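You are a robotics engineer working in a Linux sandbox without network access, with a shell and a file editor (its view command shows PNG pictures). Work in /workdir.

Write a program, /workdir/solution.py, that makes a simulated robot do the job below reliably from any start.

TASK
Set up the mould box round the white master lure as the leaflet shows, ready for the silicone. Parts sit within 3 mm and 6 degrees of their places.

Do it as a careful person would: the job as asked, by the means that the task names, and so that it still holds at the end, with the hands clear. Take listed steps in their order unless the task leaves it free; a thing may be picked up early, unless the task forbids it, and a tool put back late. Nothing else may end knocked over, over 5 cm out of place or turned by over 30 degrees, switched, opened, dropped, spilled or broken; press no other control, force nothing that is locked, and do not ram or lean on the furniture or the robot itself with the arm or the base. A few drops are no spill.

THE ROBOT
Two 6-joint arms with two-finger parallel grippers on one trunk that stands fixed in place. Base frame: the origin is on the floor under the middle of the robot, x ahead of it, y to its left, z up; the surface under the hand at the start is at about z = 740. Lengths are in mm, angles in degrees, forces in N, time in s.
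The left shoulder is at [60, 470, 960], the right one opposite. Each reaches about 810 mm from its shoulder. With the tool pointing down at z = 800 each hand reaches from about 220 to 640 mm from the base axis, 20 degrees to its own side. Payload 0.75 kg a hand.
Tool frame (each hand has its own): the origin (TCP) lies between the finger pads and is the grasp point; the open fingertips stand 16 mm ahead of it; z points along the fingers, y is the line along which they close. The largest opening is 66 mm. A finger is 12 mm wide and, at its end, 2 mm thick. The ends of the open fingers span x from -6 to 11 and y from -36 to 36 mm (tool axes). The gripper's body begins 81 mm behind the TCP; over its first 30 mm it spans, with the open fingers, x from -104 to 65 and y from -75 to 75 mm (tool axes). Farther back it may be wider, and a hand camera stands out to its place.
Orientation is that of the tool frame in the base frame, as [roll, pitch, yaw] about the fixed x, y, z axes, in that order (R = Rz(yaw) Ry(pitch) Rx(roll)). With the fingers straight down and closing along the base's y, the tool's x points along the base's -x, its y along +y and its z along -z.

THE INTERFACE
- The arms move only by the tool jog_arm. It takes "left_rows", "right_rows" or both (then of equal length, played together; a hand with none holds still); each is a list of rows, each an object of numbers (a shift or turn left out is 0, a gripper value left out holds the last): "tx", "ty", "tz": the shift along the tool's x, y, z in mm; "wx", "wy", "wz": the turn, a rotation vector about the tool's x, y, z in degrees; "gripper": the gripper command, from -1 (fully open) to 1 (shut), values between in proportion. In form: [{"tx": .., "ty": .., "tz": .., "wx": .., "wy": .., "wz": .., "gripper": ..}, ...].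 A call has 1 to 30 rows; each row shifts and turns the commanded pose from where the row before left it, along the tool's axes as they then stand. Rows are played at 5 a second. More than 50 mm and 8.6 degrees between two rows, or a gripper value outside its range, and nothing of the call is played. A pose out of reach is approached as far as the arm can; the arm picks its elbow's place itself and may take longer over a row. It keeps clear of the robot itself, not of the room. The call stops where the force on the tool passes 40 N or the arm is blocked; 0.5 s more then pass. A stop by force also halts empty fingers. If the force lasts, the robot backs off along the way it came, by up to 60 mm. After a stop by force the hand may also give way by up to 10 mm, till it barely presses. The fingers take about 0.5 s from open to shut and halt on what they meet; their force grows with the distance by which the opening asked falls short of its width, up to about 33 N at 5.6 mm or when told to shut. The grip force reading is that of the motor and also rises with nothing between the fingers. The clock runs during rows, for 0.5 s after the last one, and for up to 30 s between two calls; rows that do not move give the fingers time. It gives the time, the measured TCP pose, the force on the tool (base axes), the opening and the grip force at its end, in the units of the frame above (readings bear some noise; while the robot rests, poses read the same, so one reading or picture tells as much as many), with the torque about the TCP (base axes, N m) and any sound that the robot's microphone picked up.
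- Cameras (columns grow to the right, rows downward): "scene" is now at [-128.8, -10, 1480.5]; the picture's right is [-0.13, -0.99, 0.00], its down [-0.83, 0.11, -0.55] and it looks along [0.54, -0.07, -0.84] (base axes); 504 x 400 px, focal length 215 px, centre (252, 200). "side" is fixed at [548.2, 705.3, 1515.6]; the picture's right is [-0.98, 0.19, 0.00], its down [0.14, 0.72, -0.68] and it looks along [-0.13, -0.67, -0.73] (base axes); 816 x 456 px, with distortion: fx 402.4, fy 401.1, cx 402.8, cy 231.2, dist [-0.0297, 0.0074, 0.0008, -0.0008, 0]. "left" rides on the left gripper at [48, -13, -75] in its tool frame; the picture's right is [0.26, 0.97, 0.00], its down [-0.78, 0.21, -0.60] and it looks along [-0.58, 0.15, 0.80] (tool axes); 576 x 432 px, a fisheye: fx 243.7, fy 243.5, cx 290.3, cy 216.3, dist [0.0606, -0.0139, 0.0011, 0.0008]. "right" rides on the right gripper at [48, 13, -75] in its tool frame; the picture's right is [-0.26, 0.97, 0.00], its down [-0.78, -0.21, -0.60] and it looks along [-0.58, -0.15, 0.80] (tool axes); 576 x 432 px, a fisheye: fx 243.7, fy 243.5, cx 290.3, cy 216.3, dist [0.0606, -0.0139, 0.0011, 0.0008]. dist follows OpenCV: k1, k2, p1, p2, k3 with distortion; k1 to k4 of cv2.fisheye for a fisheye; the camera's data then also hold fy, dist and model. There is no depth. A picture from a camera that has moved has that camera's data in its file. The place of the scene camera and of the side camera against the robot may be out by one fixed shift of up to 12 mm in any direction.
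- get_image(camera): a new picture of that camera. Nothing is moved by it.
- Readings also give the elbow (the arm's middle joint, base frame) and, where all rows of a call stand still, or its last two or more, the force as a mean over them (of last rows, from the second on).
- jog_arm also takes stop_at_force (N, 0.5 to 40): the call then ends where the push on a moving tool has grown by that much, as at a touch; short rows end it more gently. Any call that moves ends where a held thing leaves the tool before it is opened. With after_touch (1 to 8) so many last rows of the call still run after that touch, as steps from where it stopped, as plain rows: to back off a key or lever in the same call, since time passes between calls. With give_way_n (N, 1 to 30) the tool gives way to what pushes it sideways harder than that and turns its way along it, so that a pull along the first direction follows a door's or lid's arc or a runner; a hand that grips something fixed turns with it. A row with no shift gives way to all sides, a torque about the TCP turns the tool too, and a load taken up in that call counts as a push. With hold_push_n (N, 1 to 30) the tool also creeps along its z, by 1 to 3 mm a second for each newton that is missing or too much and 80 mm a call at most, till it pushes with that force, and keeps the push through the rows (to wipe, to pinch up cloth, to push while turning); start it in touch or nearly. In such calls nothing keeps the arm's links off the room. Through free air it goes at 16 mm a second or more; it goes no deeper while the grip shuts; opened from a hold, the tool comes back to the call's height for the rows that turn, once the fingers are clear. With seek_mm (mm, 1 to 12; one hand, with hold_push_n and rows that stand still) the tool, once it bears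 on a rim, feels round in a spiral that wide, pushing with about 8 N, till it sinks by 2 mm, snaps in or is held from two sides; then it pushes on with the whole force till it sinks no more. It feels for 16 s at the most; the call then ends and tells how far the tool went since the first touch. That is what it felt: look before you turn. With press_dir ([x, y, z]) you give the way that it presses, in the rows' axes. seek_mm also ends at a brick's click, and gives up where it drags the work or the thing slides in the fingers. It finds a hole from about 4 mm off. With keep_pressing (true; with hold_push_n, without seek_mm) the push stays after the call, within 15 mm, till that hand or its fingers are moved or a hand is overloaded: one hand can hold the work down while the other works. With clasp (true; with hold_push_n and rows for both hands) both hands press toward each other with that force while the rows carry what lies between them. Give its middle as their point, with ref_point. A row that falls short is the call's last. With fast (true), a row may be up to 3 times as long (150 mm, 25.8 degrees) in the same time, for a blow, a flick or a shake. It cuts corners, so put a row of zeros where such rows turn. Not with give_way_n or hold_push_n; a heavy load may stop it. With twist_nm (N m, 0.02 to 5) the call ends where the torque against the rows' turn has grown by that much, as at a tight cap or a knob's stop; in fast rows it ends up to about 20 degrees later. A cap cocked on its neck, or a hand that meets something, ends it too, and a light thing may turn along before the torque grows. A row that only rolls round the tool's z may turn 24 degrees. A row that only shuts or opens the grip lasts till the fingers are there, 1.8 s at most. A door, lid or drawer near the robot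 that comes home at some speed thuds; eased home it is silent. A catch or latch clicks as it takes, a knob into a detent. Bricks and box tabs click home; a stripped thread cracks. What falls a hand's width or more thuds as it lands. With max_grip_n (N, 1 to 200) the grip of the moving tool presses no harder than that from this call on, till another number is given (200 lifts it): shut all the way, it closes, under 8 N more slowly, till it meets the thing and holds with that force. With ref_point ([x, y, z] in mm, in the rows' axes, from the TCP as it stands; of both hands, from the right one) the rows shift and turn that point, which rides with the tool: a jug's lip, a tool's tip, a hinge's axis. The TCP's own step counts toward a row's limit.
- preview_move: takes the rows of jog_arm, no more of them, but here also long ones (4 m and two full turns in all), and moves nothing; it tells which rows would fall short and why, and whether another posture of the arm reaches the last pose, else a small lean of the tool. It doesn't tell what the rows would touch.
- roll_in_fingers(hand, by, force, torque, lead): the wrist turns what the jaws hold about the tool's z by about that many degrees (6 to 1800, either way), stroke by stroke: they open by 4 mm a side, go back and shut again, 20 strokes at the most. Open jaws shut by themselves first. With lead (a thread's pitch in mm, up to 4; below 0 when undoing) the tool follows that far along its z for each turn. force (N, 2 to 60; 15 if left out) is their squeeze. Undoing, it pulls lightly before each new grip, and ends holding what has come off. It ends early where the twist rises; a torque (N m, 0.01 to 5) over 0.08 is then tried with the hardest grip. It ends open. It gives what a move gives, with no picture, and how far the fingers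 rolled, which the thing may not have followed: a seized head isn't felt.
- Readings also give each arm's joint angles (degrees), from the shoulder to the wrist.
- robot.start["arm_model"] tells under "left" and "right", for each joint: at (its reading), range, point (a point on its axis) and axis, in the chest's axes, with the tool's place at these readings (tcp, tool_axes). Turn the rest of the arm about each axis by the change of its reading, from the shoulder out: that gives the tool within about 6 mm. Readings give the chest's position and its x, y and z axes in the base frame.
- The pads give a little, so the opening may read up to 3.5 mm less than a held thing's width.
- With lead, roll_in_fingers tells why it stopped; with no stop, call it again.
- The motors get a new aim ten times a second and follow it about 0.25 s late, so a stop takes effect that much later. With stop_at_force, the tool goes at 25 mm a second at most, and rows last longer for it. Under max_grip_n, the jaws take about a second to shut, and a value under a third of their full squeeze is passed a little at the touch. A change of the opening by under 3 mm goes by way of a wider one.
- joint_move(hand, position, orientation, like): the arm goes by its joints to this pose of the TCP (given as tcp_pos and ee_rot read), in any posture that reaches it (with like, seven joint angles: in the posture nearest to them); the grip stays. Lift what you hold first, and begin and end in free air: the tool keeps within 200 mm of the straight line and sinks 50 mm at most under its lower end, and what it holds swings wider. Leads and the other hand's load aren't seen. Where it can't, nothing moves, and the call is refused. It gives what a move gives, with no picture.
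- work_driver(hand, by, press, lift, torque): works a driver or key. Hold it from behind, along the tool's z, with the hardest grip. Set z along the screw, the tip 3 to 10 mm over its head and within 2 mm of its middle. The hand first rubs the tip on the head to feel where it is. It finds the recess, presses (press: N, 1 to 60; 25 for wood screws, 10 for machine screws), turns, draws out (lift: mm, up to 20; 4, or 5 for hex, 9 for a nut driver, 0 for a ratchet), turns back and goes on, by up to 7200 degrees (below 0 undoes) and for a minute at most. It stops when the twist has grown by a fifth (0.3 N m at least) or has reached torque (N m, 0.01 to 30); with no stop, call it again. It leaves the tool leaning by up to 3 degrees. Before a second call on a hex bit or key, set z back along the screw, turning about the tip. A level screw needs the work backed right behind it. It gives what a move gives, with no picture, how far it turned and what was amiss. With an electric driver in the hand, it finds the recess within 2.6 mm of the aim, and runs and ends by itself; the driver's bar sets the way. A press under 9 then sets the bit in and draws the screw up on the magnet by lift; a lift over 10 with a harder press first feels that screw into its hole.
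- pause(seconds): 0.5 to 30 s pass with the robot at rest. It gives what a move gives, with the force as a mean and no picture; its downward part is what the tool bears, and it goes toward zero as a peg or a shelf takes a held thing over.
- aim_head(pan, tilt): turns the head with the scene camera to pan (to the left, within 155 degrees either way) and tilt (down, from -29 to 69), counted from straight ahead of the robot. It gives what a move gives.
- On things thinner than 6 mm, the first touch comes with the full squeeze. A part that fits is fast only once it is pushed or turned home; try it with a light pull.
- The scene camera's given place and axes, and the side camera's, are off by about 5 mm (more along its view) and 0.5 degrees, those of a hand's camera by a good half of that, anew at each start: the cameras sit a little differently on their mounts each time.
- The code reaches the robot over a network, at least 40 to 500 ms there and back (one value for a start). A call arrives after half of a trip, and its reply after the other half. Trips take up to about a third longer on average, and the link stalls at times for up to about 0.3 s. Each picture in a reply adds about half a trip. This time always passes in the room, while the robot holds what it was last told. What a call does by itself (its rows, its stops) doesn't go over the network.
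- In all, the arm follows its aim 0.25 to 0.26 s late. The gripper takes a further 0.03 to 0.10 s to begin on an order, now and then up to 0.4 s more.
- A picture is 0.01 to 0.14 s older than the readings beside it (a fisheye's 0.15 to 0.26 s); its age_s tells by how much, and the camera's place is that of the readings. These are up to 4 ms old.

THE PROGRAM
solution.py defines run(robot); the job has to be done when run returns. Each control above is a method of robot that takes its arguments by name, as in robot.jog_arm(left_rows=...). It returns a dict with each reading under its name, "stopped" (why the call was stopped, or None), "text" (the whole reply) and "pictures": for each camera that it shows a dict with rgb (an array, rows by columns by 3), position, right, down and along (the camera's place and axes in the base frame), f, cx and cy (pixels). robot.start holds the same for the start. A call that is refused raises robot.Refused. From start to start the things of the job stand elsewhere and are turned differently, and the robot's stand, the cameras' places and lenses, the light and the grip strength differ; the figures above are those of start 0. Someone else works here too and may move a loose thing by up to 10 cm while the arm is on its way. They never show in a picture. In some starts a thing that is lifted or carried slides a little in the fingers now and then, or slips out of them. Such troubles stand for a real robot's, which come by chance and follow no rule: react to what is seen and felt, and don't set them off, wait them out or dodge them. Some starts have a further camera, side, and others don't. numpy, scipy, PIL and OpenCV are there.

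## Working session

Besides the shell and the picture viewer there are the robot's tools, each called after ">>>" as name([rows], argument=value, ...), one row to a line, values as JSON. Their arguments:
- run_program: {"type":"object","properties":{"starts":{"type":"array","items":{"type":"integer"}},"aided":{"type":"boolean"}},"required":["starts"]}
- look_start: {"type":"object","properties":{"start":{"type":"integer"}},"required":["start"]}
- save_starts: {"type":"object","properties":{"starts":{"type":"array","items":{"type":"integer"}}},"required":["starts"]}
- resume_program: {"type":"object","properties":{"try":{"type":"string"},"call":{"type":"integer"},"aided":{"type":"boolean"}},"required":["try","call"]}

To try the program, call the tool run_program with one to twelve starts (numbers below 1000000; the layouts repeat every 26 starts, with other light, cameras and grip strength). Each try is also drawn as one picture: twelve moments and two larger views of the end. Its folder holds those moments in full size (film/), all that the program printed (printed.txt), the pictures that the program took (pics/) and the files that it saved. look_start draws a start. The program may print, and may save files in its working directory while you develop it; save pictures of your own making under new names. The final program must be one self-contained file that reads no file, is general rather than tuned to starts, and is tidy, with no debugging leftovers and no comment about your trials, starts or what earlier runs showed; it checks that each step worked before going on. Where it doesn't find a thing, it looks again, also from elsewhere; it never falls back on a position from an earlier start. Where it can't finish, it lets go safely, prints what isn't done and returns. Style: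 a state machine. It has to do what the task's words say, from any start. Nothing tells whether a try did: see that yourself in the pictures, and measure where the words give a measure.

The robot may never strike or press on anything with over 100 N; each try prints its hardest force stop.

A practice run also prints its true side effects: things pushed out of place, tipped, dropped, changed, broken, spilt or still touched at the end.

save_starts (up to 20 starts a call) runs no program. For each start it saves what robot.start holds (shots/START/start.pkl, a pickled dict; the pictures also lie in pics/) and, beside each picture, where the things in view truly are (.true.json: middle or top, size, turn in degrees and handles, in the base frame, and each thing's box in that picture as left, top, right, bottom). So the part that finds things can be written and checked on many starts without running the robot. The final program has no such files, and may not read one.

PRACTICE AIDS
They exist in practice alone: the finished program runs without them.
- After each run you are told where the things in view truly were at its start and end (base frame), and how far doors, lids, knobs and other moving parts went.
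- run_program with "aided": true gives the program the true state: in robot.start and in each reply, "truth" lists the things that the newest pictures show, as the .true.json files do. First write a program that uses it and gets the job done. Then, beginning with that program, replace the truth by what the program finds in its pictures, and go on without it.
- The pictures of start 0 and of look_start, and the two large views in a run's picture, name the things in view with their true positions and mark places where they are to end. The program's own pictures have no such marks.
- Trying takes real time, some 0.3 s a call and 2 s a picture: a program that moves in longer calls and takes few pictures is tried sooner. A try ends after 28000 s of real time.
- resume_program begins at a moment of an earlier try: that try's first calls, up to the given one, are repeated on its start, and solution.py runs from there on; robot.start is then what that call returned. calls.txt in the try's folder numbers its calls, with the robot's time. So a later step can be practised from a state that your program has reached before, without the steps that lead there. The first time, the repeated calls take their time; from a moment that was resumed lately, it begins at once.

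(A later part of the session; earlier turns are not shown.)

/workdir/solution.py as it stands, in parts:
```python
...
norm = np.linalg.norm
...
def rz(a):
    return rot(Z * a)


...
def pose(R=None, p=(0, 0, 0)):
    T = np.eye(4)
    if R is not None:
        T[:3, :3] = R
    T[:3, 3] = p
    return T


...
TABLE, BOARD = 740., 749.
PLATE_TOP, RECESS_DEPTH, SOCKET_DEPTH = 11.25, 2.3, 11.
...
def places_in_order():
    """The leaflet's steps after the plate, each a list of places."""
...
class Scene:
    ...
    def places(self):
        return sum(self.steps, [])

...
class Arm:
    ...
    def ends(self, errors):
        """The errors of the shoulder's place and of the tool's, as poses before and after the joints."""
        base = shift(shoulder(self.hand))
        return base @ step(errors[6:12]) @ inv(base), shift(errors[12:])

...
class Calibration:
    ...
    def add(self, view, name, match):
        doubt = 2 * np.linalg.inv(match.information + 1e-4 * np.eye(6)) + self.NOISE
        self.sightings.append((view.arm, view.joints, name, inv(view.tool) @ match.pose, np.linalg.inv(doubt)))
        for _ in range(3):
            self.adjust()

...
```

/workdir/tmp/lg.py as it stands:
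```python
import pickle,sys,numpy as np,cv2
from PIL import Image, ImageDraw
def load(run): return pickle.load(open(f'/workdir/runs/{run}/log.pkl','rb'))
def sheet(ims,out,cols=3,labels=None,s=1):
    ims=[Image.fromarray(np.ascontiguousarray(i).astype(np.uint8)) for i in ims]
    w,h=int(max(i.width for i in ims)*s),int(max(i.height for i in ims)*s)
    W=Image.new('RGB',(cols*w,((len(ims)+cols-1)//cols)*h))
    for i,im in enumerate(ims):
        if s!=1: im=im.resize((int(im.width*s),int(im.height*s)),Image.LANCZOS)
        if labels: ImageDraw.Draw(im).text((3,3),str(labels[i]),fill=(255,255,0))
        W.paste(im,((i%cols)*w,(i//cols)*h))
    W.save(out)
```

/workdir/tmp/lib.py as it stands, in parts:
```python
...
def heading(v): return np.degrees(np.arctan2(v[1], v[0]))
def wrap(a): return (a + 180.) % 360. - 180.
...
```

>>> run_program(starts=[208,209,210,211,212,213,214,215], aided=false)

```text
start 208: the program ran to its end; ended at 925 s after 563 calls; force stops 0; side effects: none; picture: runs/025_start208/film.png
truly, at the start (base frame, mm): mould plate middle [434.0, -88.0, 751.0], turned 149.0 degrees; parting bed middle [428.0, 194.0, 757.0], turned -38.0 degrees; master lure middle [657.0, 262.0, 749.0], turned -94.0 degrees; sprue wedge middle [520.0, 436.0, 750.0], turned -47.0 degrees; brass key peg middle [624.0, 387.0, 750.0], turned 13.0 degrees; brass key peg middle [286.0, 145.0, 750.0], turned -148.0 degrees; brass key peg middle [427.0, 386.0, 759.0], turned -154.0 degrees; brass key peg middle [612.0, -20.0, 750.0], turned 73.0 degrees; grooved corner post middle [275.0, -436.0, 771.0], turned -168.0 degrees; grooved corner post middle [651.0, -303.0, 750.0], turned -153.0 degrees; grooved corner post middle [329.0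, -302.0, 780.0], turned -87.0 degrees; grooved corner post middle [659.0, -342.0, 771.0], turned 110.0 degrees; long mould wall middle [579.0, -389.0, 777.0], turned -83.0 degrees; long mould wall middle [515.0, -397.0, 777.0], turned -83.0 degrees; short mould wall middle [443.0, -351.0, 777.0], turned -83.0 degrees; short mould wall middle [457.0, -460.0, 777.0], turned -83.0 degrees
truly, at the end (base frame, mm): mould plate middle [435.0, -91.0, 751.0], turned 150.0 degrees; parting bed middle [436.0, -91.0, 768.0], turned 150.0 degrees; master lure middle [444.0, -96.0, 777.0], turned 150.0 degrees; sprue wedge middle [364.0, -49.0, 780.0], turned 150.0 degrees; brass key peg middle [369.0, -74.0, 778.0], turned -42.0 degrees; brass key peg middle [513.0, -114.0, 778.0], turned 152.0 degrees; brass key peg middle [388.0, -40.0, 778.0], turned 74.0 degrees; brass key peg middle [495.0, -147.0, 778.0], turned 79.0 degrees; grooved corner post middle [508.0, -171.0, 782.0], turned -122.0 degrees; grooved corner post middle [363.0, -11.0, 782.0], turned -30.0 degrees; grooved corner post middle [331.0, -66.0, 782.0], turned -30.0 degrees; grooved corner post middle [541.0, -115.0, 782.0], turned 149.0 degrees; long mould wall middle [452.0, -63.0, 788.0], turned 150.0 degrees; long mould wall middle [420.0, -119.0, 788.0], turned 150.0 degrees; short mould wall middle [525.0, -142.0, 788.0], turned -120.0 degrees; short mould wall middle [348.0, -38.0, 788.0], turned 59.0 degrees

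start 209: the program ran to its end; ended at 1159 s after 637 calls; force stops 0; side effects: none; picture: runs/025_start209/film.png
truly, at the start (base frame, mm): mould plate middle [462.0, -120.0, 751.0], turned 92.0 degrees; parting bed middle [401.0, 276.0, 757.0], turned -100.0 degrees; master lure middle [718.0, 251.0, 749.0], turned 121.0 degrees; sprue wedge middle [449.0, 51.0, 750.0], turned -168.0 degrees; brass key peg middle [628.0, 366.0, 750.0], turned 6.0 degrees; brass key peg middle [530.0, 133.0, 759.0], turned 0.0 degrees; brass key peg middle [368.0, 354.0, 759.0], turned -96.0 degrees; brass key peg middle [457.0, 298.0, 759.0], turned -75.0 degrees; grooved corner post middle [459.0, -323.0, 780.0], turned -26.0 degrees; grooved corner post middle [386.0, -252.0, 753.0], turned 180.0 degrees; grooved corner post middle [633.0, -216.0, 771.0], turned -31.0 degrees; grooved corner post middle [498.0, -565.0, 750.0], turned 178.0 degrees; long mould wall middle [618.0, -413.0, 777.0], turned -90.0 degrees; long mould wall middle [553.0, -413.0, 777.0], turned -90.0 degrees; short mould wall middle [488.0, -358.0, 777.0], turned -90.0 degrees; short mould wall middle [488.0, -468.0, 777.0], turned -90.0 degrees
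truly, at the end (base frame, mm): mould plate middle [466.0, -122.0, 751.0], turned 91.0 degrees; parting bed middle [466.0, -122.0, 768.0], turned 92.0 degrees; master lure middle [464.0, -132.0, 777.0], turned 91.0 degrees; sprue wedge middle [465.0, -38.0, 780.0], turned 92.0 degrees; brass key peg middle [488.0, -201.0, 778.0], turned -69.0 degrees; brass key peg middle [450.0, -201.0, 778.0], turned -48.0 degrees; brass key peg middle [484.0, -56.0, 778.0], turned 62.0 degrees; brass key peg middle [445.0, -56.0, 778.0], turned 101.0 degrees; grooved corner post middle [501.0, -224.0, 782.0], turned -89.0 degrees; grooved corner post middle [496.0, -18.0, 782.0], turned 1.0 degrees; grooved corner post middle [431.0, -20.0, 782.0], turned 2.0 degrees; grooved corner post middle [437.0, -226.0, 782.0], turned 92.0 degrees; long mould wall middle [498.0, -121.0, 788.0], turned -88.0 degrees; long mould wall middle [434.0, -122.0, 788.0], turned -89.0 degrees; short mould wall middle [464.0, -19.0, 788.0], turned -178.0 degrees; short mould wall middle [470.0, -225.0, 788.0], turned -178.0 degrees
CHECK: the bed does not sit in its place
GRASP: the post was not gripped

start 210: the program ran to its end; ended at 1394 s after 830 calls; force stops 0; side effects: none; picture: runs/025_start210/film.png
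truly, at the start (base frame, mm): mould plate middle [412.0, -71.0, 751.0], turned 124.0 degrees; parting bed middle [368.0, 267.0, 757.0], turned -90.0 degrees; master lure middle [687.0, 402.0, 749.0], turned -29.0 degrees; sprue wedge middle [289.0, 254.0, 750.0], turned -118.0 degrees; brass key peg middle [518.0, 100.0, 750.0], turned -151.0 degrees; brass key peg middle [611.0, 255.0, 750.0], turned -169.0 degrees; brass key peg middle [490.0, 175.0, 759.0], turned -31.0 degrees; brass key peg middle [607.0, 160.0, 750.0], turned -13.0 degrees; grooved corner post middle [578.0, -191.0, 771.0], turned 84.0 degrees; grooved corner post middle [610.0, -154.0, 771.0], turned -176.0 degrees; grooved corner post middle [659.0, -424.0, 750.0], turned 81.0 degrees; grooved corner post middle [467.0, -534.0, 750.0], turned 0.0 degrees; long mould wall middle [589.0, -364.0, 777.0], turned -92.0 degrees; long mould wall middle [524.0, -362.0, 777.0], turned -92.0 degrees; short mould wall middle [461.0, -305.0, 777.0], turned -92.0 degrees; short mould wall middle [458.0, -415.0, 777.0], turned -92.0 degrees
truly, at the end (base frame, mm): mould plate middle [412.0, -71.0, 751.0], turned 124.0 degrees; parting bed middle [413.0, -71.0, 768.0], turned -56.0 degrees; master lure middle [409.0, -61.0, 777.0], turned -56.0 degrees; sprue wedge middle [460.0, -140.0, 780.0], turned -57.0 degrees; brass key peg middle [434.0, -137.0, 778.0], turned -88.0 degrees; brass key peg middle [352.0, -16.0, 778.0], turned -176.0 degrees; brass key peg middle [384.0, 5.0, 778.0], turned -110.0 degrees; brass key peg middle [465.0, -115.0, 778.0], turned 1.0 degrees; grooved corner post middle [497.0, -138.0, 782.0], turned 124.0 degrees; grooved corner post middle [381.0, 32.0, 782.0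], turned -146.0 degrees; grooved corner post middle [328.0, -4.0, 782.0], turned -56.0 degrees; grooved corner post middle [443.0, -175.0, 782.0], turned 34.0 degrees; long mould wall middle [440.0, -54.0, 788.0], turned -56.0 degrees; long mould wall middle [386.0, -90.0, 788.0], turned -56.0 degrees; short mould wall middle [355.0, 15.0, 788.0], turned -146.0 degrees; short mould wall middle [471.0, -156.0, 788.0], turned -146.0 degrees
CHECK: the bed does not sit in its place
GRASP: the hand was stopped
SEAT: the peg would not go into its place

start 211: the program ran to its end; ended at 1331 s after 750 calls; force stops 0; side effects: none; picture: runs/025_start211/film.png
truly, at the start (base frame, mm): mould plate middle [483.0, -45.0, 751.0], turned 71.0 degrees; parting bed middle [464.0, 432.0, 755.0], turned -152.0 degrees; master lure middle [631.0, 392.0, 749.0], turned 72.0 degrees; sprue wedge middle [529.0, 187.0, 759.0], turned 2.0 degrees; brass key peg middle [324.0, 112.0, 750.0], turned -67.0 degrees; brass key peg middle [265.0, 139.0, 750.0], turned 140.0 degrees; brass key peg middle [315.0, 377.0, 759.0], turned 106.0 degrees; brass key peg middle [643.0, 238.0, 750.0], turned -102.0 degrees; grooved corner post middle [642.0, -354.0, 750.0], turned 88.0 degrees; grooved corner post middle [335.0, -70.0, 771.0], turned 155.0 degrees; grooved corner post middle [431.0, -211.0, 750.0], turned -10.0 degrees; grooved corner post middle [281.0, -210.0, 771.0], turned 151.0 degrees; long mould wall middle [580.0, -367.0, 777.0], turned -91.0 degrees; long mould wall middle [515.0, -366.0, 777.0], turned -91.0 degrees; short mould wall middle [451.0, -310.0, 777.0], turned -91.0 degrees; short mould wall middle [449.0, -420.0, 777.0],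 turned -91.0 degrees
truly, at the end (base frame, mm): mould plate middle [484.0, -45.0, 751.0], turned 71.0 degrees; parting bed middle [485.0, -45.0, 768.0], turned 71.0 degrees; master lure middle [479.0, -54.0, 777.0], turned 71.0 degrees; sprue wedge middle [512.0, 34.0, 780.0], turned 71.0 degrees; brass key peg middle [441.0, -113.0, 778.0], turned -107.0 degrees; brass key peg middle [478.0, -126.0, 778.0], turned -164.0 degrees; brass key peg middle [524.0, 12.0, 778.0], turned 43.0 degrees; brass key peg middle [488.0, 24.0, 778.0], turned -122.0 degrees; grooved corner post middle [548.0, 42.0, 782.0], turned -18.0 degrees; grooved corner post middle [486.0, 63.0, 782.0], turned 161.0 degrees; grooved corner post middle [421.0, -133.0, 782.0], turned -107.0 degrees; grooved corner post middle [482.0, -153.0, 782.0], turned 161.0 degrees; long mould wall middle [515.0, -55.0, 788.0], turned -108.0 degrees; long mould wall middle [454.0, -34.0, 788.0], turned -109.0 degrees; short mould wall middle [453.0, -143.0, 788.0], turned 161.0 degrees; short mould wall middle [518.0, 52.0, 788.0], turned 162.0 degrees
GRASP: the place is out of reach
GRASP: the lure was not gripped

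start 212: the program ran to its end; ended at 1068 s after 612 calls; force stops 0; side effects: none; picture: runs/025_start212/film.png
truly, at the start (base frame, mm): mould plate middle [496.0, -111.0, 751.0], turned -90.0 degrees; parting bed middle [405.0, 159.0, 757.0], turned 108.0 degrees; master lure middle [511.0, 365.0, 752.0], turned -42.0 degrees; sprue wedge middle [730.0, 339.0, 750.0], turned 156.0 degrees; brass key peg middle [648.0, 39.0, 750.0], turned 174.0 degrees; brass key peg middle [627.0, 275.0, 759.0], turned -128.0 degrees; brass key peg middle [611.0, -119.0, 750.0], turned 101.0 degrees; brass key peg middle [707.0, 235.0, 750.0], turned 104.0 degrees; grooved corner post middle [614.0, -210.0, 771.0], turned 88.0 degrees; grooved corner post middle [352.0, -142.0, 771.0], turned 118.0 degrees; grooved corner post middle [420.0, -241.0, 750.0], turned 11.0 degrees; grooved corner post middle [594.0, -491.0, 780.0], turned -71.0 degrees; long mould wall middle [624.0, -393.0, 777.0], turned -86.0 degrees; long mould wall middle [559.0, -398.0, 777.0], turned -86.0 degrees; short mould wall middle [490.0, -348.0, 777.0], turned -86.0 degrees; short mould wall middle [499.0, -458.0, 777.0], turned -86.0 degrees
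truly, at the end (base frame, mm): mould plate middle [497.0, -111.0, 751.0], turned -90.0 degrees; parting bed middle [497.0, -111.0, 768.0], turned 90.0 degrees; master lure middle [494.0, -120.0, 777.0], turned 89.0 degrees; sprue wedge middle [497.0, -28.0, 780.0], turned 90.0 degrees; brass key peg middle [479.0, -190.0, 778.0], turned 105.0 degrees; brass key peg middle [516.0, -46.0, 778.0], turned -86.0 degrees; brass key peg middle [516.0, -190.0, 778.0], turned 52.0 degrees; brass key peg middle [477.0, -45.0, 778.0], turned -163.0 degrees; grooved corner post middle [464.0, -8.0, 782.0], turned -180.0 degrees; grooved corner post middle [465.0, -214.0, 782.0], turned 90.0 degrees; grooved corner post middle [529.0, -7.0, 782.0], turned 90.0 degrees; grooved corner post middle [529.0, -214.0, 782.0], turned -89.0 degrees; long mould wall middle [529.0, -110.0, 788.0], turned -90.0 degrees; long mould wall middle [465.0, -110.0, 788.0], turned -90.0 degrees; short mould wall middle [498.0, -8.0, 788.0], turned 180.0 degrees; short mould wall middle [498.0, -214.0, 788.0], turned 0.0 degrees

start 213: the program ran to its end; ended at 1012 s after 653 calls; force stops 0; side effects: none; picture: runs/025_start213/film.png
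truly, at the start (base frame, mm): mould plate middle [346.0, -80.0, 751.0], turned -95.0 degrees; parting bed middle [366.0, 312.0, 757.0], turned 82.0 degrees; master lure middle [513.0, 129.0, 753.0], turned 113.0 degrees; sprue wedge middle [459.0, -92.0, 750.0], turned 119.0 degrees; brass key peg middle [574.0, 309.0, 759.0], turned 148.0 degrees; brass key peg middle [574.0, 358.0, 759.0], turned -169.0 degrees; brass key peg middle [610.0, 95.0, 750.0], turned 105.0 degrees; brass key peg middle [610.0, 143.0, 750.0], turned 157.0 degrees; grooved corner post middle [428.0, -520.0, 771.0], turned -174.0 degrees; grooved corner post middle [515.0, -124.0, 771.0], turned 73.0 degrees; grooved corner post middle [625.0, -196.0, 771.0], turned -68.0 degrees; grooved corner post middle [496.0, -449.0, 780.0], turned -53.0 degrees; long mould wall middle [597.0, -361.0, 777.0], turned -90.0 degrees; long mould wall middle [532.0, -360.0, 777.0], turned -90.0 degrees; short mould wall middle [467.0, -305.0, 777.0], turned -90.0 degrees; short mould wall middle [467.0, -415.0, 777.0], turned -90.0 degrees
truly, at the end (base frame, mm): mould plate middle [346.0, -80.0, 751.0], turned -95.0 degrees; parting bed middle [346.0, -80.0, 768.0], turned -95.0 degrees; master lure middle [350.0, -71.0, 777.0], turned -95.0 degrees; sprue wedge middle [339.0, -163.0, 780.0], turned -95.0 degrees; brass key peg middle [335.0, 0.0, 778.0], turned 112.0 degrees; brass key peg middle [372.0, -2.0, 778.0], turned -127.0 degrees; brass key peg middle [321.0, -144.0, 778.0], turned 71.0 degrees; brass key peg middle [359.0, -147.0, 778.0], turned 102.0 degrees; grooved corner post middle [305.0, -180.0, 782.0], turned -95.0 degrees; grooved corner post middle [323.0, 25.0, 782.0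], turned 85.0 degrees; grooved corner post middle [387.0, 20.0, 782.0], turned -3.0 degrees; grooved corner post middle [369.0, -186.0, 782.0], turned -5.0 degrees; long mould wall middle [379.0, -82.0, 788.0], turned -95.0 degrees; long mould wall middle [314.0, -77.0, 788.0], turned -95.0 degrees; short mould wall middle [356.0, 23.0, 788.0], turned 175.0 degrees; short mould wall middle [337.0, -183.0, 788.0], turned 175.0 degrees
CHECK: the arm was stopped on its way

start 214: the program ran to its end; ended at 1213 s after 685 calls; force stops 0; side effects: none; picture: runs/025_start214/film.png
truly, at the start (base frame, mm): mould plate middle [505.0, -82.0, 751.0], turned -101.0 degrees; parting bed middle [340.0, 263.0, 757.0], turned 76.0 degrees; master lure middle [465.0, 251.0, 758.0], turned -94.0 degrees; sprue wedge middle [372.0, -37.0, 750.0], turned -97.0 degrees; brass key peg middle [375.0, 49.0, 750.0], turned 45.0 degrees; brass key peg middle [625.0, 29.0, 750.0], turned -83.0 degrees; brass key peg middle [425.0, 280.0, 759.0], turned -102.0 degrees; brass key peg middle [327.0, -27.0, 750.0], turned 34.0 degrees; grooved corner post middle [375.0, -217.0, 771.0], turned 158.0 degrees; grooved corner post middle [294.0, -260.0, 771.0], turned 1.0 degrees; grooved corner post middle [432.0, -578.0, 771.0], turned 131.0 degrees; grooved corner post middle [385.0, -568.0, 771.0], turned 66.0 degrees; long mould wall middle [568.0, -413.0, 777.0], turned -90.0 degrees; long mould wall middle [503.0, -413.0, 777.0], turned -90.0 degrees; short mould wall middle [438.0, -358.0, 777.0], turned -90.0 degrees; short mould wall middle [438.0, -468.0, 777.0], turned -90.0 degrees
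truly, at the end (base frame, mm): mould plate middle [505.0, -82.0, 751.0], turned -101.0 degrees; parting bed middle [506.0, -82.0, 768.0], turned 79.0 degrees; master lure middle [502.0, -91.0, 777.0], turned 78.0 degrees; sprue wedge middle [522.0, -1.0, 780.0], turned 78.0 degrees; brass key peg middle [472.0, -156.0, 778.0], turned 22.0 degrees; brass key peg middle [537.0, -22.0, 778.0], turned -114.0 degrees; brass key peg middle [500.0, -14.0, 778.0], turned 83.0 degrees; brass key peg middle [510.0, -163.0, 778.0], turned -30.0 degrees; grooved corner post middle [557.0, 13.0, 782.0], turned 79.0 degrees; grooved corner post middle [494.0, 25.0, 782.0], turned 168.0 degrees; grooved corner post middle [454.0, -177.0, 782.0], turned -101.0 degrees; grooved corner post middle [517.0, -189.0, 782.0], turned 81.0 degrees; long mould wall middle [537.0, -88.0, 788.0], turned -101.0 degrees; long mould wall middle [474.0, -76.0, 788.0], turned -101.0 degrees; short mould wall middle [486.0, -183.0, 788.0], turned 169.0 degrees; short mould wall middle [526.0, 19.0, 788.0], turned 169.0 degrees
GRASP: the hand was stopped
GRASP: the hand was stopped

start 215: the program ran to its end; ended at 1107 s after 698 calls; force stops 0; side effects: none; picture: runs/025_start215/film.png
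truly, at the start (base frame, mm): mould plate middle [490.0, -22.0, 751.0], turned -92.0 degrees; parting bed middle [411.0, 244.0, 757.0], turned 76.0 degrees; master lure middle [297.0, 82.0, 750.0], turned -87.0 degrees; sprue wedge middle [314.0, -29.0, 750.0], turned -96.0 degrees; brass key peg middle [300.0, 204.0, 759.0], turned -123.0 degrees; brass key peg middle [576.0, 245.0, 759.0], turned 77.0 degrees; brass key peg middle [416.0, 375.0, 759.0], turned 149.0 degrees; brass key peg middle [483.0, 326.0, 759.0], turned -55.0 degrees; grooved corner post middle [316.0, -217.0, 771.0], turned 64.0 degrees; grooved corner post middle [282.0, -328.0, 771.0], turned -136.0 degrees; grooved corner post middle [578.0, -196.0, 771.0], turned -13.0 degrees; grooved corner post middle [314.0, -281.0, 780.0], turned -71.0 degrees; long mould wall middle [571.0, -373.0, 777.0], turned -91.0 degrees; long mould wall middle [506.0, -371.0, 777.0], turned -91.0 degrees; short mould wall middle [442.0, -315.0, 777.0], turned -91.0 degrees; short mould wall middle [440.0, -425.0, 777.0], turned -91.0 degrees
truly, at the end (base frame, mm): mould plate middle [490.0, -22.0, 751.0], turned -92.0 degrees; parting bed middle [490.0, -23.0, 768.0], turned -92.0 degrees; master lure middle [493.0, -14.0, 777.0], turned -93.0 degrees; sprue wedge middle [487.0, -106.0, 780.0], turned -94.0 degrees; brass key peg middle [468.0, -88.0, 778.0], turned 71.0 degrees; brass key peg middle [474.0, 58.0, 778.0], turned 60.0 degrees; brass key peg middle [507.0, -90.0, 778.0], turned -108.0 degrees; brass key peg middle [512.0, 56.0, 778.0], turned 30.0 degrees; grooved corner post middle [517.0, -127.0, 782.0], turned 89.0 degrees; grooved corner post middle [462.0, 82.0, 782.0], turned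 177.0 degrees; grooved corner post middle [526.0, 79.0, 782.0], turned 88.0 degrees; grooved corner post middle [453.0, -124.0, 782.0], turned -2.0 degrees; long mould wall middle [522.0, -24.0, 788.0], turned -93.0 degrees; long mould wall middle [457.0, -21.0, 788.0], turned -93.0 degrees; short mould wall middle [486.0, -126.0, 788.0], turned 177.0 degrees; short mould wall middle [494.0, 81.0, 788.0], turned 177.0 degrees
```

```bash
cd /workdir; md5sum solution.py tmp/final_v1.py; cat > tmp/ends.txt <<'EOF'
208: 435 -91 751 150; 436 -91 768 150; 444 -96 777 150; 364 -49 780 150; 369 -74 778; 513 -114 778; 388 -40 778; 495 -147 778; 508 -171 782 -122; 363 -11 782 -30; 331 -66 782 -30; 541 -115 782 149; 452 -63 788 150; 420 -119 788 150; 525 -142 788 -120; 348 -38 788 59
209: 466 -122 751 91; 466 -122 768 92; 464 -132 777 91; 465 -38 780 92; 488 -201 778; 450 -201 778; 484 -56 778; 445 -56 778; 501 -224 782 -89; 496 -18 782 1; 431 -20 782 2; 437 -226 782 92; 498 -121 788 -88; 434 -122 788 -89; 464 -19 788 -178; 470 -225 788 -178
210: 412 -71 751 124; 413 -71 768 -56; 409 -61 777 -56; 460 -140 780 -57; 434 -137 778; 352 -16 778; 384 5 778; 465 -115 778; 497 -138 782 124; 381 32 782 -146; 328 -4 782 -56; 443 -175 782 34; 440 -54 788 -56; 386 -90 788 -56; 355 15 788 -146; 471 -156 788 -146
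211: 484 -45 751 71; 485 -45 768 71; 479 -54 777 71; 512 34 780 71; 441 -113 778; 478 -126 778; 524 12 778; 488 24 778; 548 42 782 -18; 486 63 782 161; 421 -133 782 -107; 482 -153 782 161; 515 -55 788 -108; 454 -34 788 -109; 453 -143 788 161; 518 52 788 162
212: 497 -111 751 -90; 497 -111 768 90; 494 -120 777 89; 497 -28 780 90; 479 -190 778; 516 -46 778; 516 -190 778; 477 -45 778; 464 -8 782 -180; 465 -214 782 90; 529 -7 782 90; 529 -214 782 -89; 529 -110 788 -90; 465 -110 788 -90; 498 -8 788 180; 498 -214 788 0
213: 346 -80 751 -95; 346 -80 768 -95; 350 -71 777 -95; 339 -163 780 -95; 335 0 778; 372 -2 778; 321 -144 778; 359 -147 778; 305 -180 782 -95; 323 25 782 85; 387 20 782 -3; 369 -186 782 -5; 379 -82 788 -95; 314 -77 788 -95; 356 23 788 175; 337 -183 788 175
214: 505 -82 751 -101; 506 -82 768 79; 502 -91 777 78; 522 -1 780 78; 472 -156 778; 537 -22 778; 500 -14 778; 510 -163 778; 557 13 782 79; 494 25 782 168; 454 -177 782 -101; 517 -189 782 81; 537 -88 788 -101; 474 -76 788 -101; 486 -183 788 169; 526 19 788 169
215: 490 -22 751 -92; 490 -23 768 -92; 493 -14 777 -93; 487 -106 780 -94; 468 -88 778; 474 58 778; 507 -90 778; 512 56 778; 517 -127 782 89; 462 82 782 177; 526 79 782 88; 453 -124 782 -2; 522 -24 788 -93; 457 -21 788 -93; 486 -126 788 177; 494 81 788 177
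EOF
cat > tmp/ends.py <<'EOF'
"""ends.py [starts]: worst distance and turn from its place for each kind, from the pasted end truths"""
import sys; sys.path.insert(0,'/workdir/tmp')
from lib import *
ORDER=['bed','lure','wedge']+['peg']*4+['post']*4+['long wall']*2+['short wall']*2
PERIOD={'bed':180,'lure':360,'wedge':360,'post':90,'long wall':180,'short wall':180}
for line in open('/workdir/tmp/ends.txt'):
    s,rest=line.split(':')
    if sys.argv[1:] and s not in sys.argv[1:]: continue
    rows=[list(map(float,r.split())) for r in rest.split(';')]
    P=pose(rz(rows[0][3]),(*rows[0][:2],TABLE+PLATE_TOP)); yb=rows[0][3]+180*(abs(wrap(rows[1][3]-rows[0][3]))>90)
    B=pose(rz(yb),P[:3,3]+Z*(PLATE_TOP-RECESS_DEPTH+8)); places=sum(places_in_order(),[]); worst={}; used=set()
    for kind,r in zip(ORDER,rows[1:]):
        c=[(norm(((P if p.on=='plate' else B)@p.poses[0])[:3,3]-r[:3]),i) for i,p in enumerate(places) if p.kind.name==kind]
        d,i=min(c); used.add(i); T=(P if places[i].on=='plate' else B)@places[i].poses[0]
        a=abs((r[3]-heading(T[:,0])+PERIOD[kind]/2)%PERIOD[kind]-PERIOD[kind]/2) if kind in PERIOD else 0
        worst[kind]=np.maximum(worst.get(kind,(0,0)),(d,a))
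    ok=len(used)==15 and all(d<=3 and a<=6 for d,a in worst.values())
    print(s,'OK ' if ok else 'BAD',' '.join('%s %.1f/%.0f'%(k,*v) for k,v in worst.items()))
EOF
python3 tmp/ends.py; ls runs/025_start208 runs/025_start208/film; python3 -c "
from PIL import Image; import glob
for f in ['/workdir/runs/025_start208/film.png']+sorted(glob.glob('/workdir/runs/025_start208/film/*'))[-3:]: print(f,Image.open(f).size)"
```

```text
a1d6d7adec0ba2c04458998e5bed97af  solution.py
a1d6d7adec0ba2c04458998e5bed97af  tmp/final_v1.py
208 OK  bed 1.0/0 lure 2.3/0 wedge 1.7/0 peg 1.7/0 post 1.8/2 long wall 1.2/0 short wall 2.7/1
209 OK  bed 0.2/1 lure 0.6/0 wedge 0.6/1 peg 1.7/0 post 1.4/1 long wall 0.7/1 short wall 2.3/1
210 OK  bed 1.0/0 lure 1.2/0 wedge 1.3/1 peg 0.9/0 post 1.1/0 long wall 1.8/0 short wall 1.5/0
211 OK  bed 1.0/0 lure 0.7/0 wedge 0.8/0 peg 1.8/0 post 1.4/2 long wall 1.0/1 short wall 2.7/1
212 OK  bed 0.2/0 lure 1.2/1 wedge 0.9/0 peg 1.2/0 post 1.1/1 long wall 1.1/0 short wall 1.1/0
213 OK  bed 0.2/0 lure 1.3/0 wedge 0.7/0 peg 1.1/0 post 0.8/2 long wall 1.5/0 short wall 1.2/0
214 OK  bed 1.0/0 lure 0.8/1 wedge 1.7/1 peg 1.5/0 post 1.1/2 long wall 0.8/0 short wall 1.4/0
215 OK  bed 1.0/0 lure 1.6/1 wedge 0.3/2 peg 1.2/0 post 1.8/1 long wall 1.1/1 short wall 1.2/1
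runs/025_start208:
calls.txt
film
film.png
pics
printed.txt
solution.py

runs/025_start208/film:
00_0s.png
01_24s.png
02_84s.png
03_146s.png
04_182s.png
05_233s.png
06_306s.png
07_385s.png
08_478s.png
09_593s.png
10_777s.png
11_925s.png
/workdir/runs/025_start208/film.png (1280, 1000)
/workdir/runs/025_start208/film/09_593s.png (640, 400)
/workdir/runs/025_start208/film/10_777s.png (640, 400)
/workdir/runs/025_start208/film/11_925s.png (640, 400)
```

View /workdir/runs/025_start210/film.png

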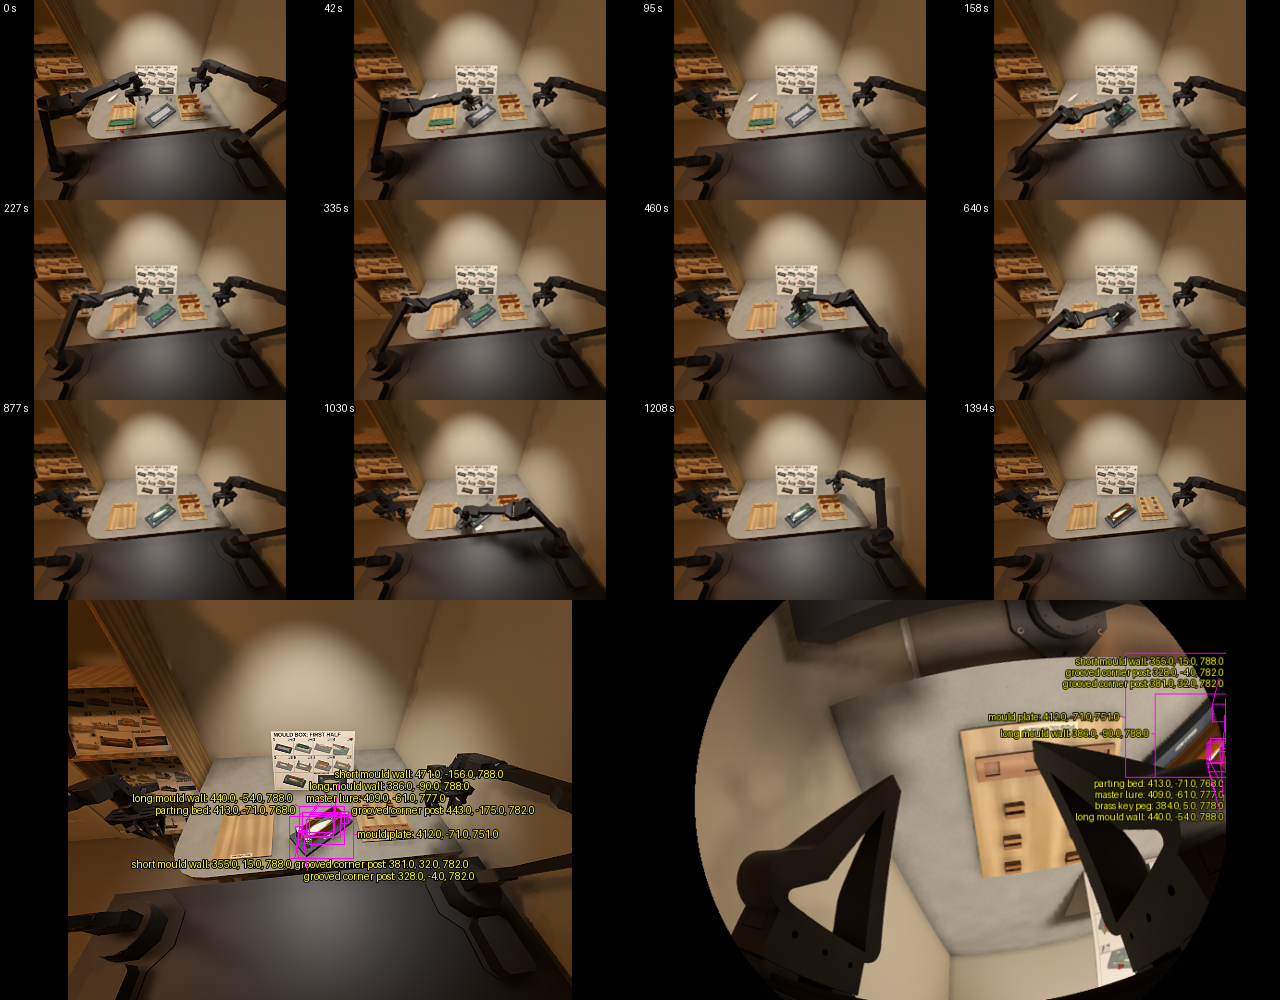

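```bash
cd /workdir; md5sum solution.py tmp/final_v1.py; ls runs | tail -12
```

```text
a1d6d7adec0ba2c04458998e5bed97af  solution.py
a1d6d7adec0ba2c04458998e5bed97af  tmp/final_v1.py
024_start117
024_start121
024_start126
024_start43
025_start208
025_start209
025_start210
025_start211
025_start212
025_start213
025_start214
025_start215
```

```bash
cd /workdir; for s in 210 213 214; do echo == $s; cat runs/025_start$s/printed.txt | head -40; grep -n -i "stop\|left the tool" runs/025_start$s/calls.txt | head -20; done
```

```text
== 210
CHECK: the bed does not sit in its place
GRASP: the hand was stopped
SEAT: the peg would not go into its place
== 213
CHECK: the arm was stopped on its way
== 214
GRASP: the hand was stopped
GRASP: the hand was stopped
```

```bash
cd /workdir; ls runs/025_start210 | head; head -c 1500 runs/025_start210/calls.txt; echo; wc -l runs/025_start21[034]/calls.txt; ls runs/025_start210/pics | tail -8
```

```text
calls.txt
film
film.png
pics
printed.txt
solution.py
1 2.1 s joint_move
2 3.4 s joint_move
3 4.7 s jog_arm
4 4.7 s get_image
5 6.9 s jog_arm
6 7.0 s get_image
7 8.8 s jog_arm
8 8.8 s get_image
9 10.6 s jog_arm
10 10.7 s get_image
11 12.5 s jog_arm
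12 12.5 s get_image
13 14.3 s jog_arm
14 14.4 s get_image
15 15.9 s jog_arm
16 17.4 s jog_arm
17 17.6 s get_image
18 19.8 s jog_arm
19 19.9 s get_image
20 21.6 s jog_arm
21 21.7 s get_image
22 23.5 s jog_arm
23 23.6 s get_image
24 25.4 s jog_arm
25 25.4 s get_image
26 27.2 s jog_arm
27 27.2 s get_image
28 28.8 s jog_arm
29 41.9 s jog_arm
30 42.0 s get_image
31 47.3 s jog_arm
32 47.3 s get_image
33 53.2 s jog_arm
34 59.9 s jog_arm
35 60.8 s jog_arm
36 60.9 s get_image
37 65.6 s jog_arm
38 65.6 s get_image
39 87.3 s jog_arm
40 89.2 s jog_arm
41 89.3 s get_image
42 94.9 s jog_arm
43 99.3 s jog_arm
44 99.4 s get_image
45 133.6 s jog_arm
46 133.6 s get_image
47 135.4 s jog_arm
48 136.6 s jog_arm
49 137.6 s jog_arm
50 138.5 s jog_arm
51 138.6 s get_image
52 140.0 s jog_arm
53 141.8 s jog_arm
54 141.8 s get_image
55 148.2 s jog_arm
56 148.2 s get_image
57 150.3 s jog_arm
58 150.3 s get_image
59 152.1 s jog_arm
60 153.3 s jog_arm
61 154.4 s jog_arm
62 156.1 s jog_arm
63 157.3 s jog_arm
64 158.4 s jog_arm
65 159.4 s jog_arm
66 160.5 s jog_arm
67 161.7 s jog_arm
68 162.8 s jog_arm
69 163.8 s jog_arm
70 164.9 s jog_arm
71 167.1 s jog_arm
72 168.9 s jog_arm
73 168.9 s get_image
74 174.5 s jog_arm
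75 179.1 s jog_arm
76 179.2 s get_image
77 180.6 s jog_arm
78 181.4 s joint_move
79 185.9 s jog_arm
8
  830 runs/025_start210/calls.txt
  653 runs/025_start213/calls.txt
  685 runs/025_start214/calls.txt
 2168 total
875_right.json
875_right.png
877_right.json
877_right.png
878_right.json
878_right.png
880_right.json
880_right.png
```

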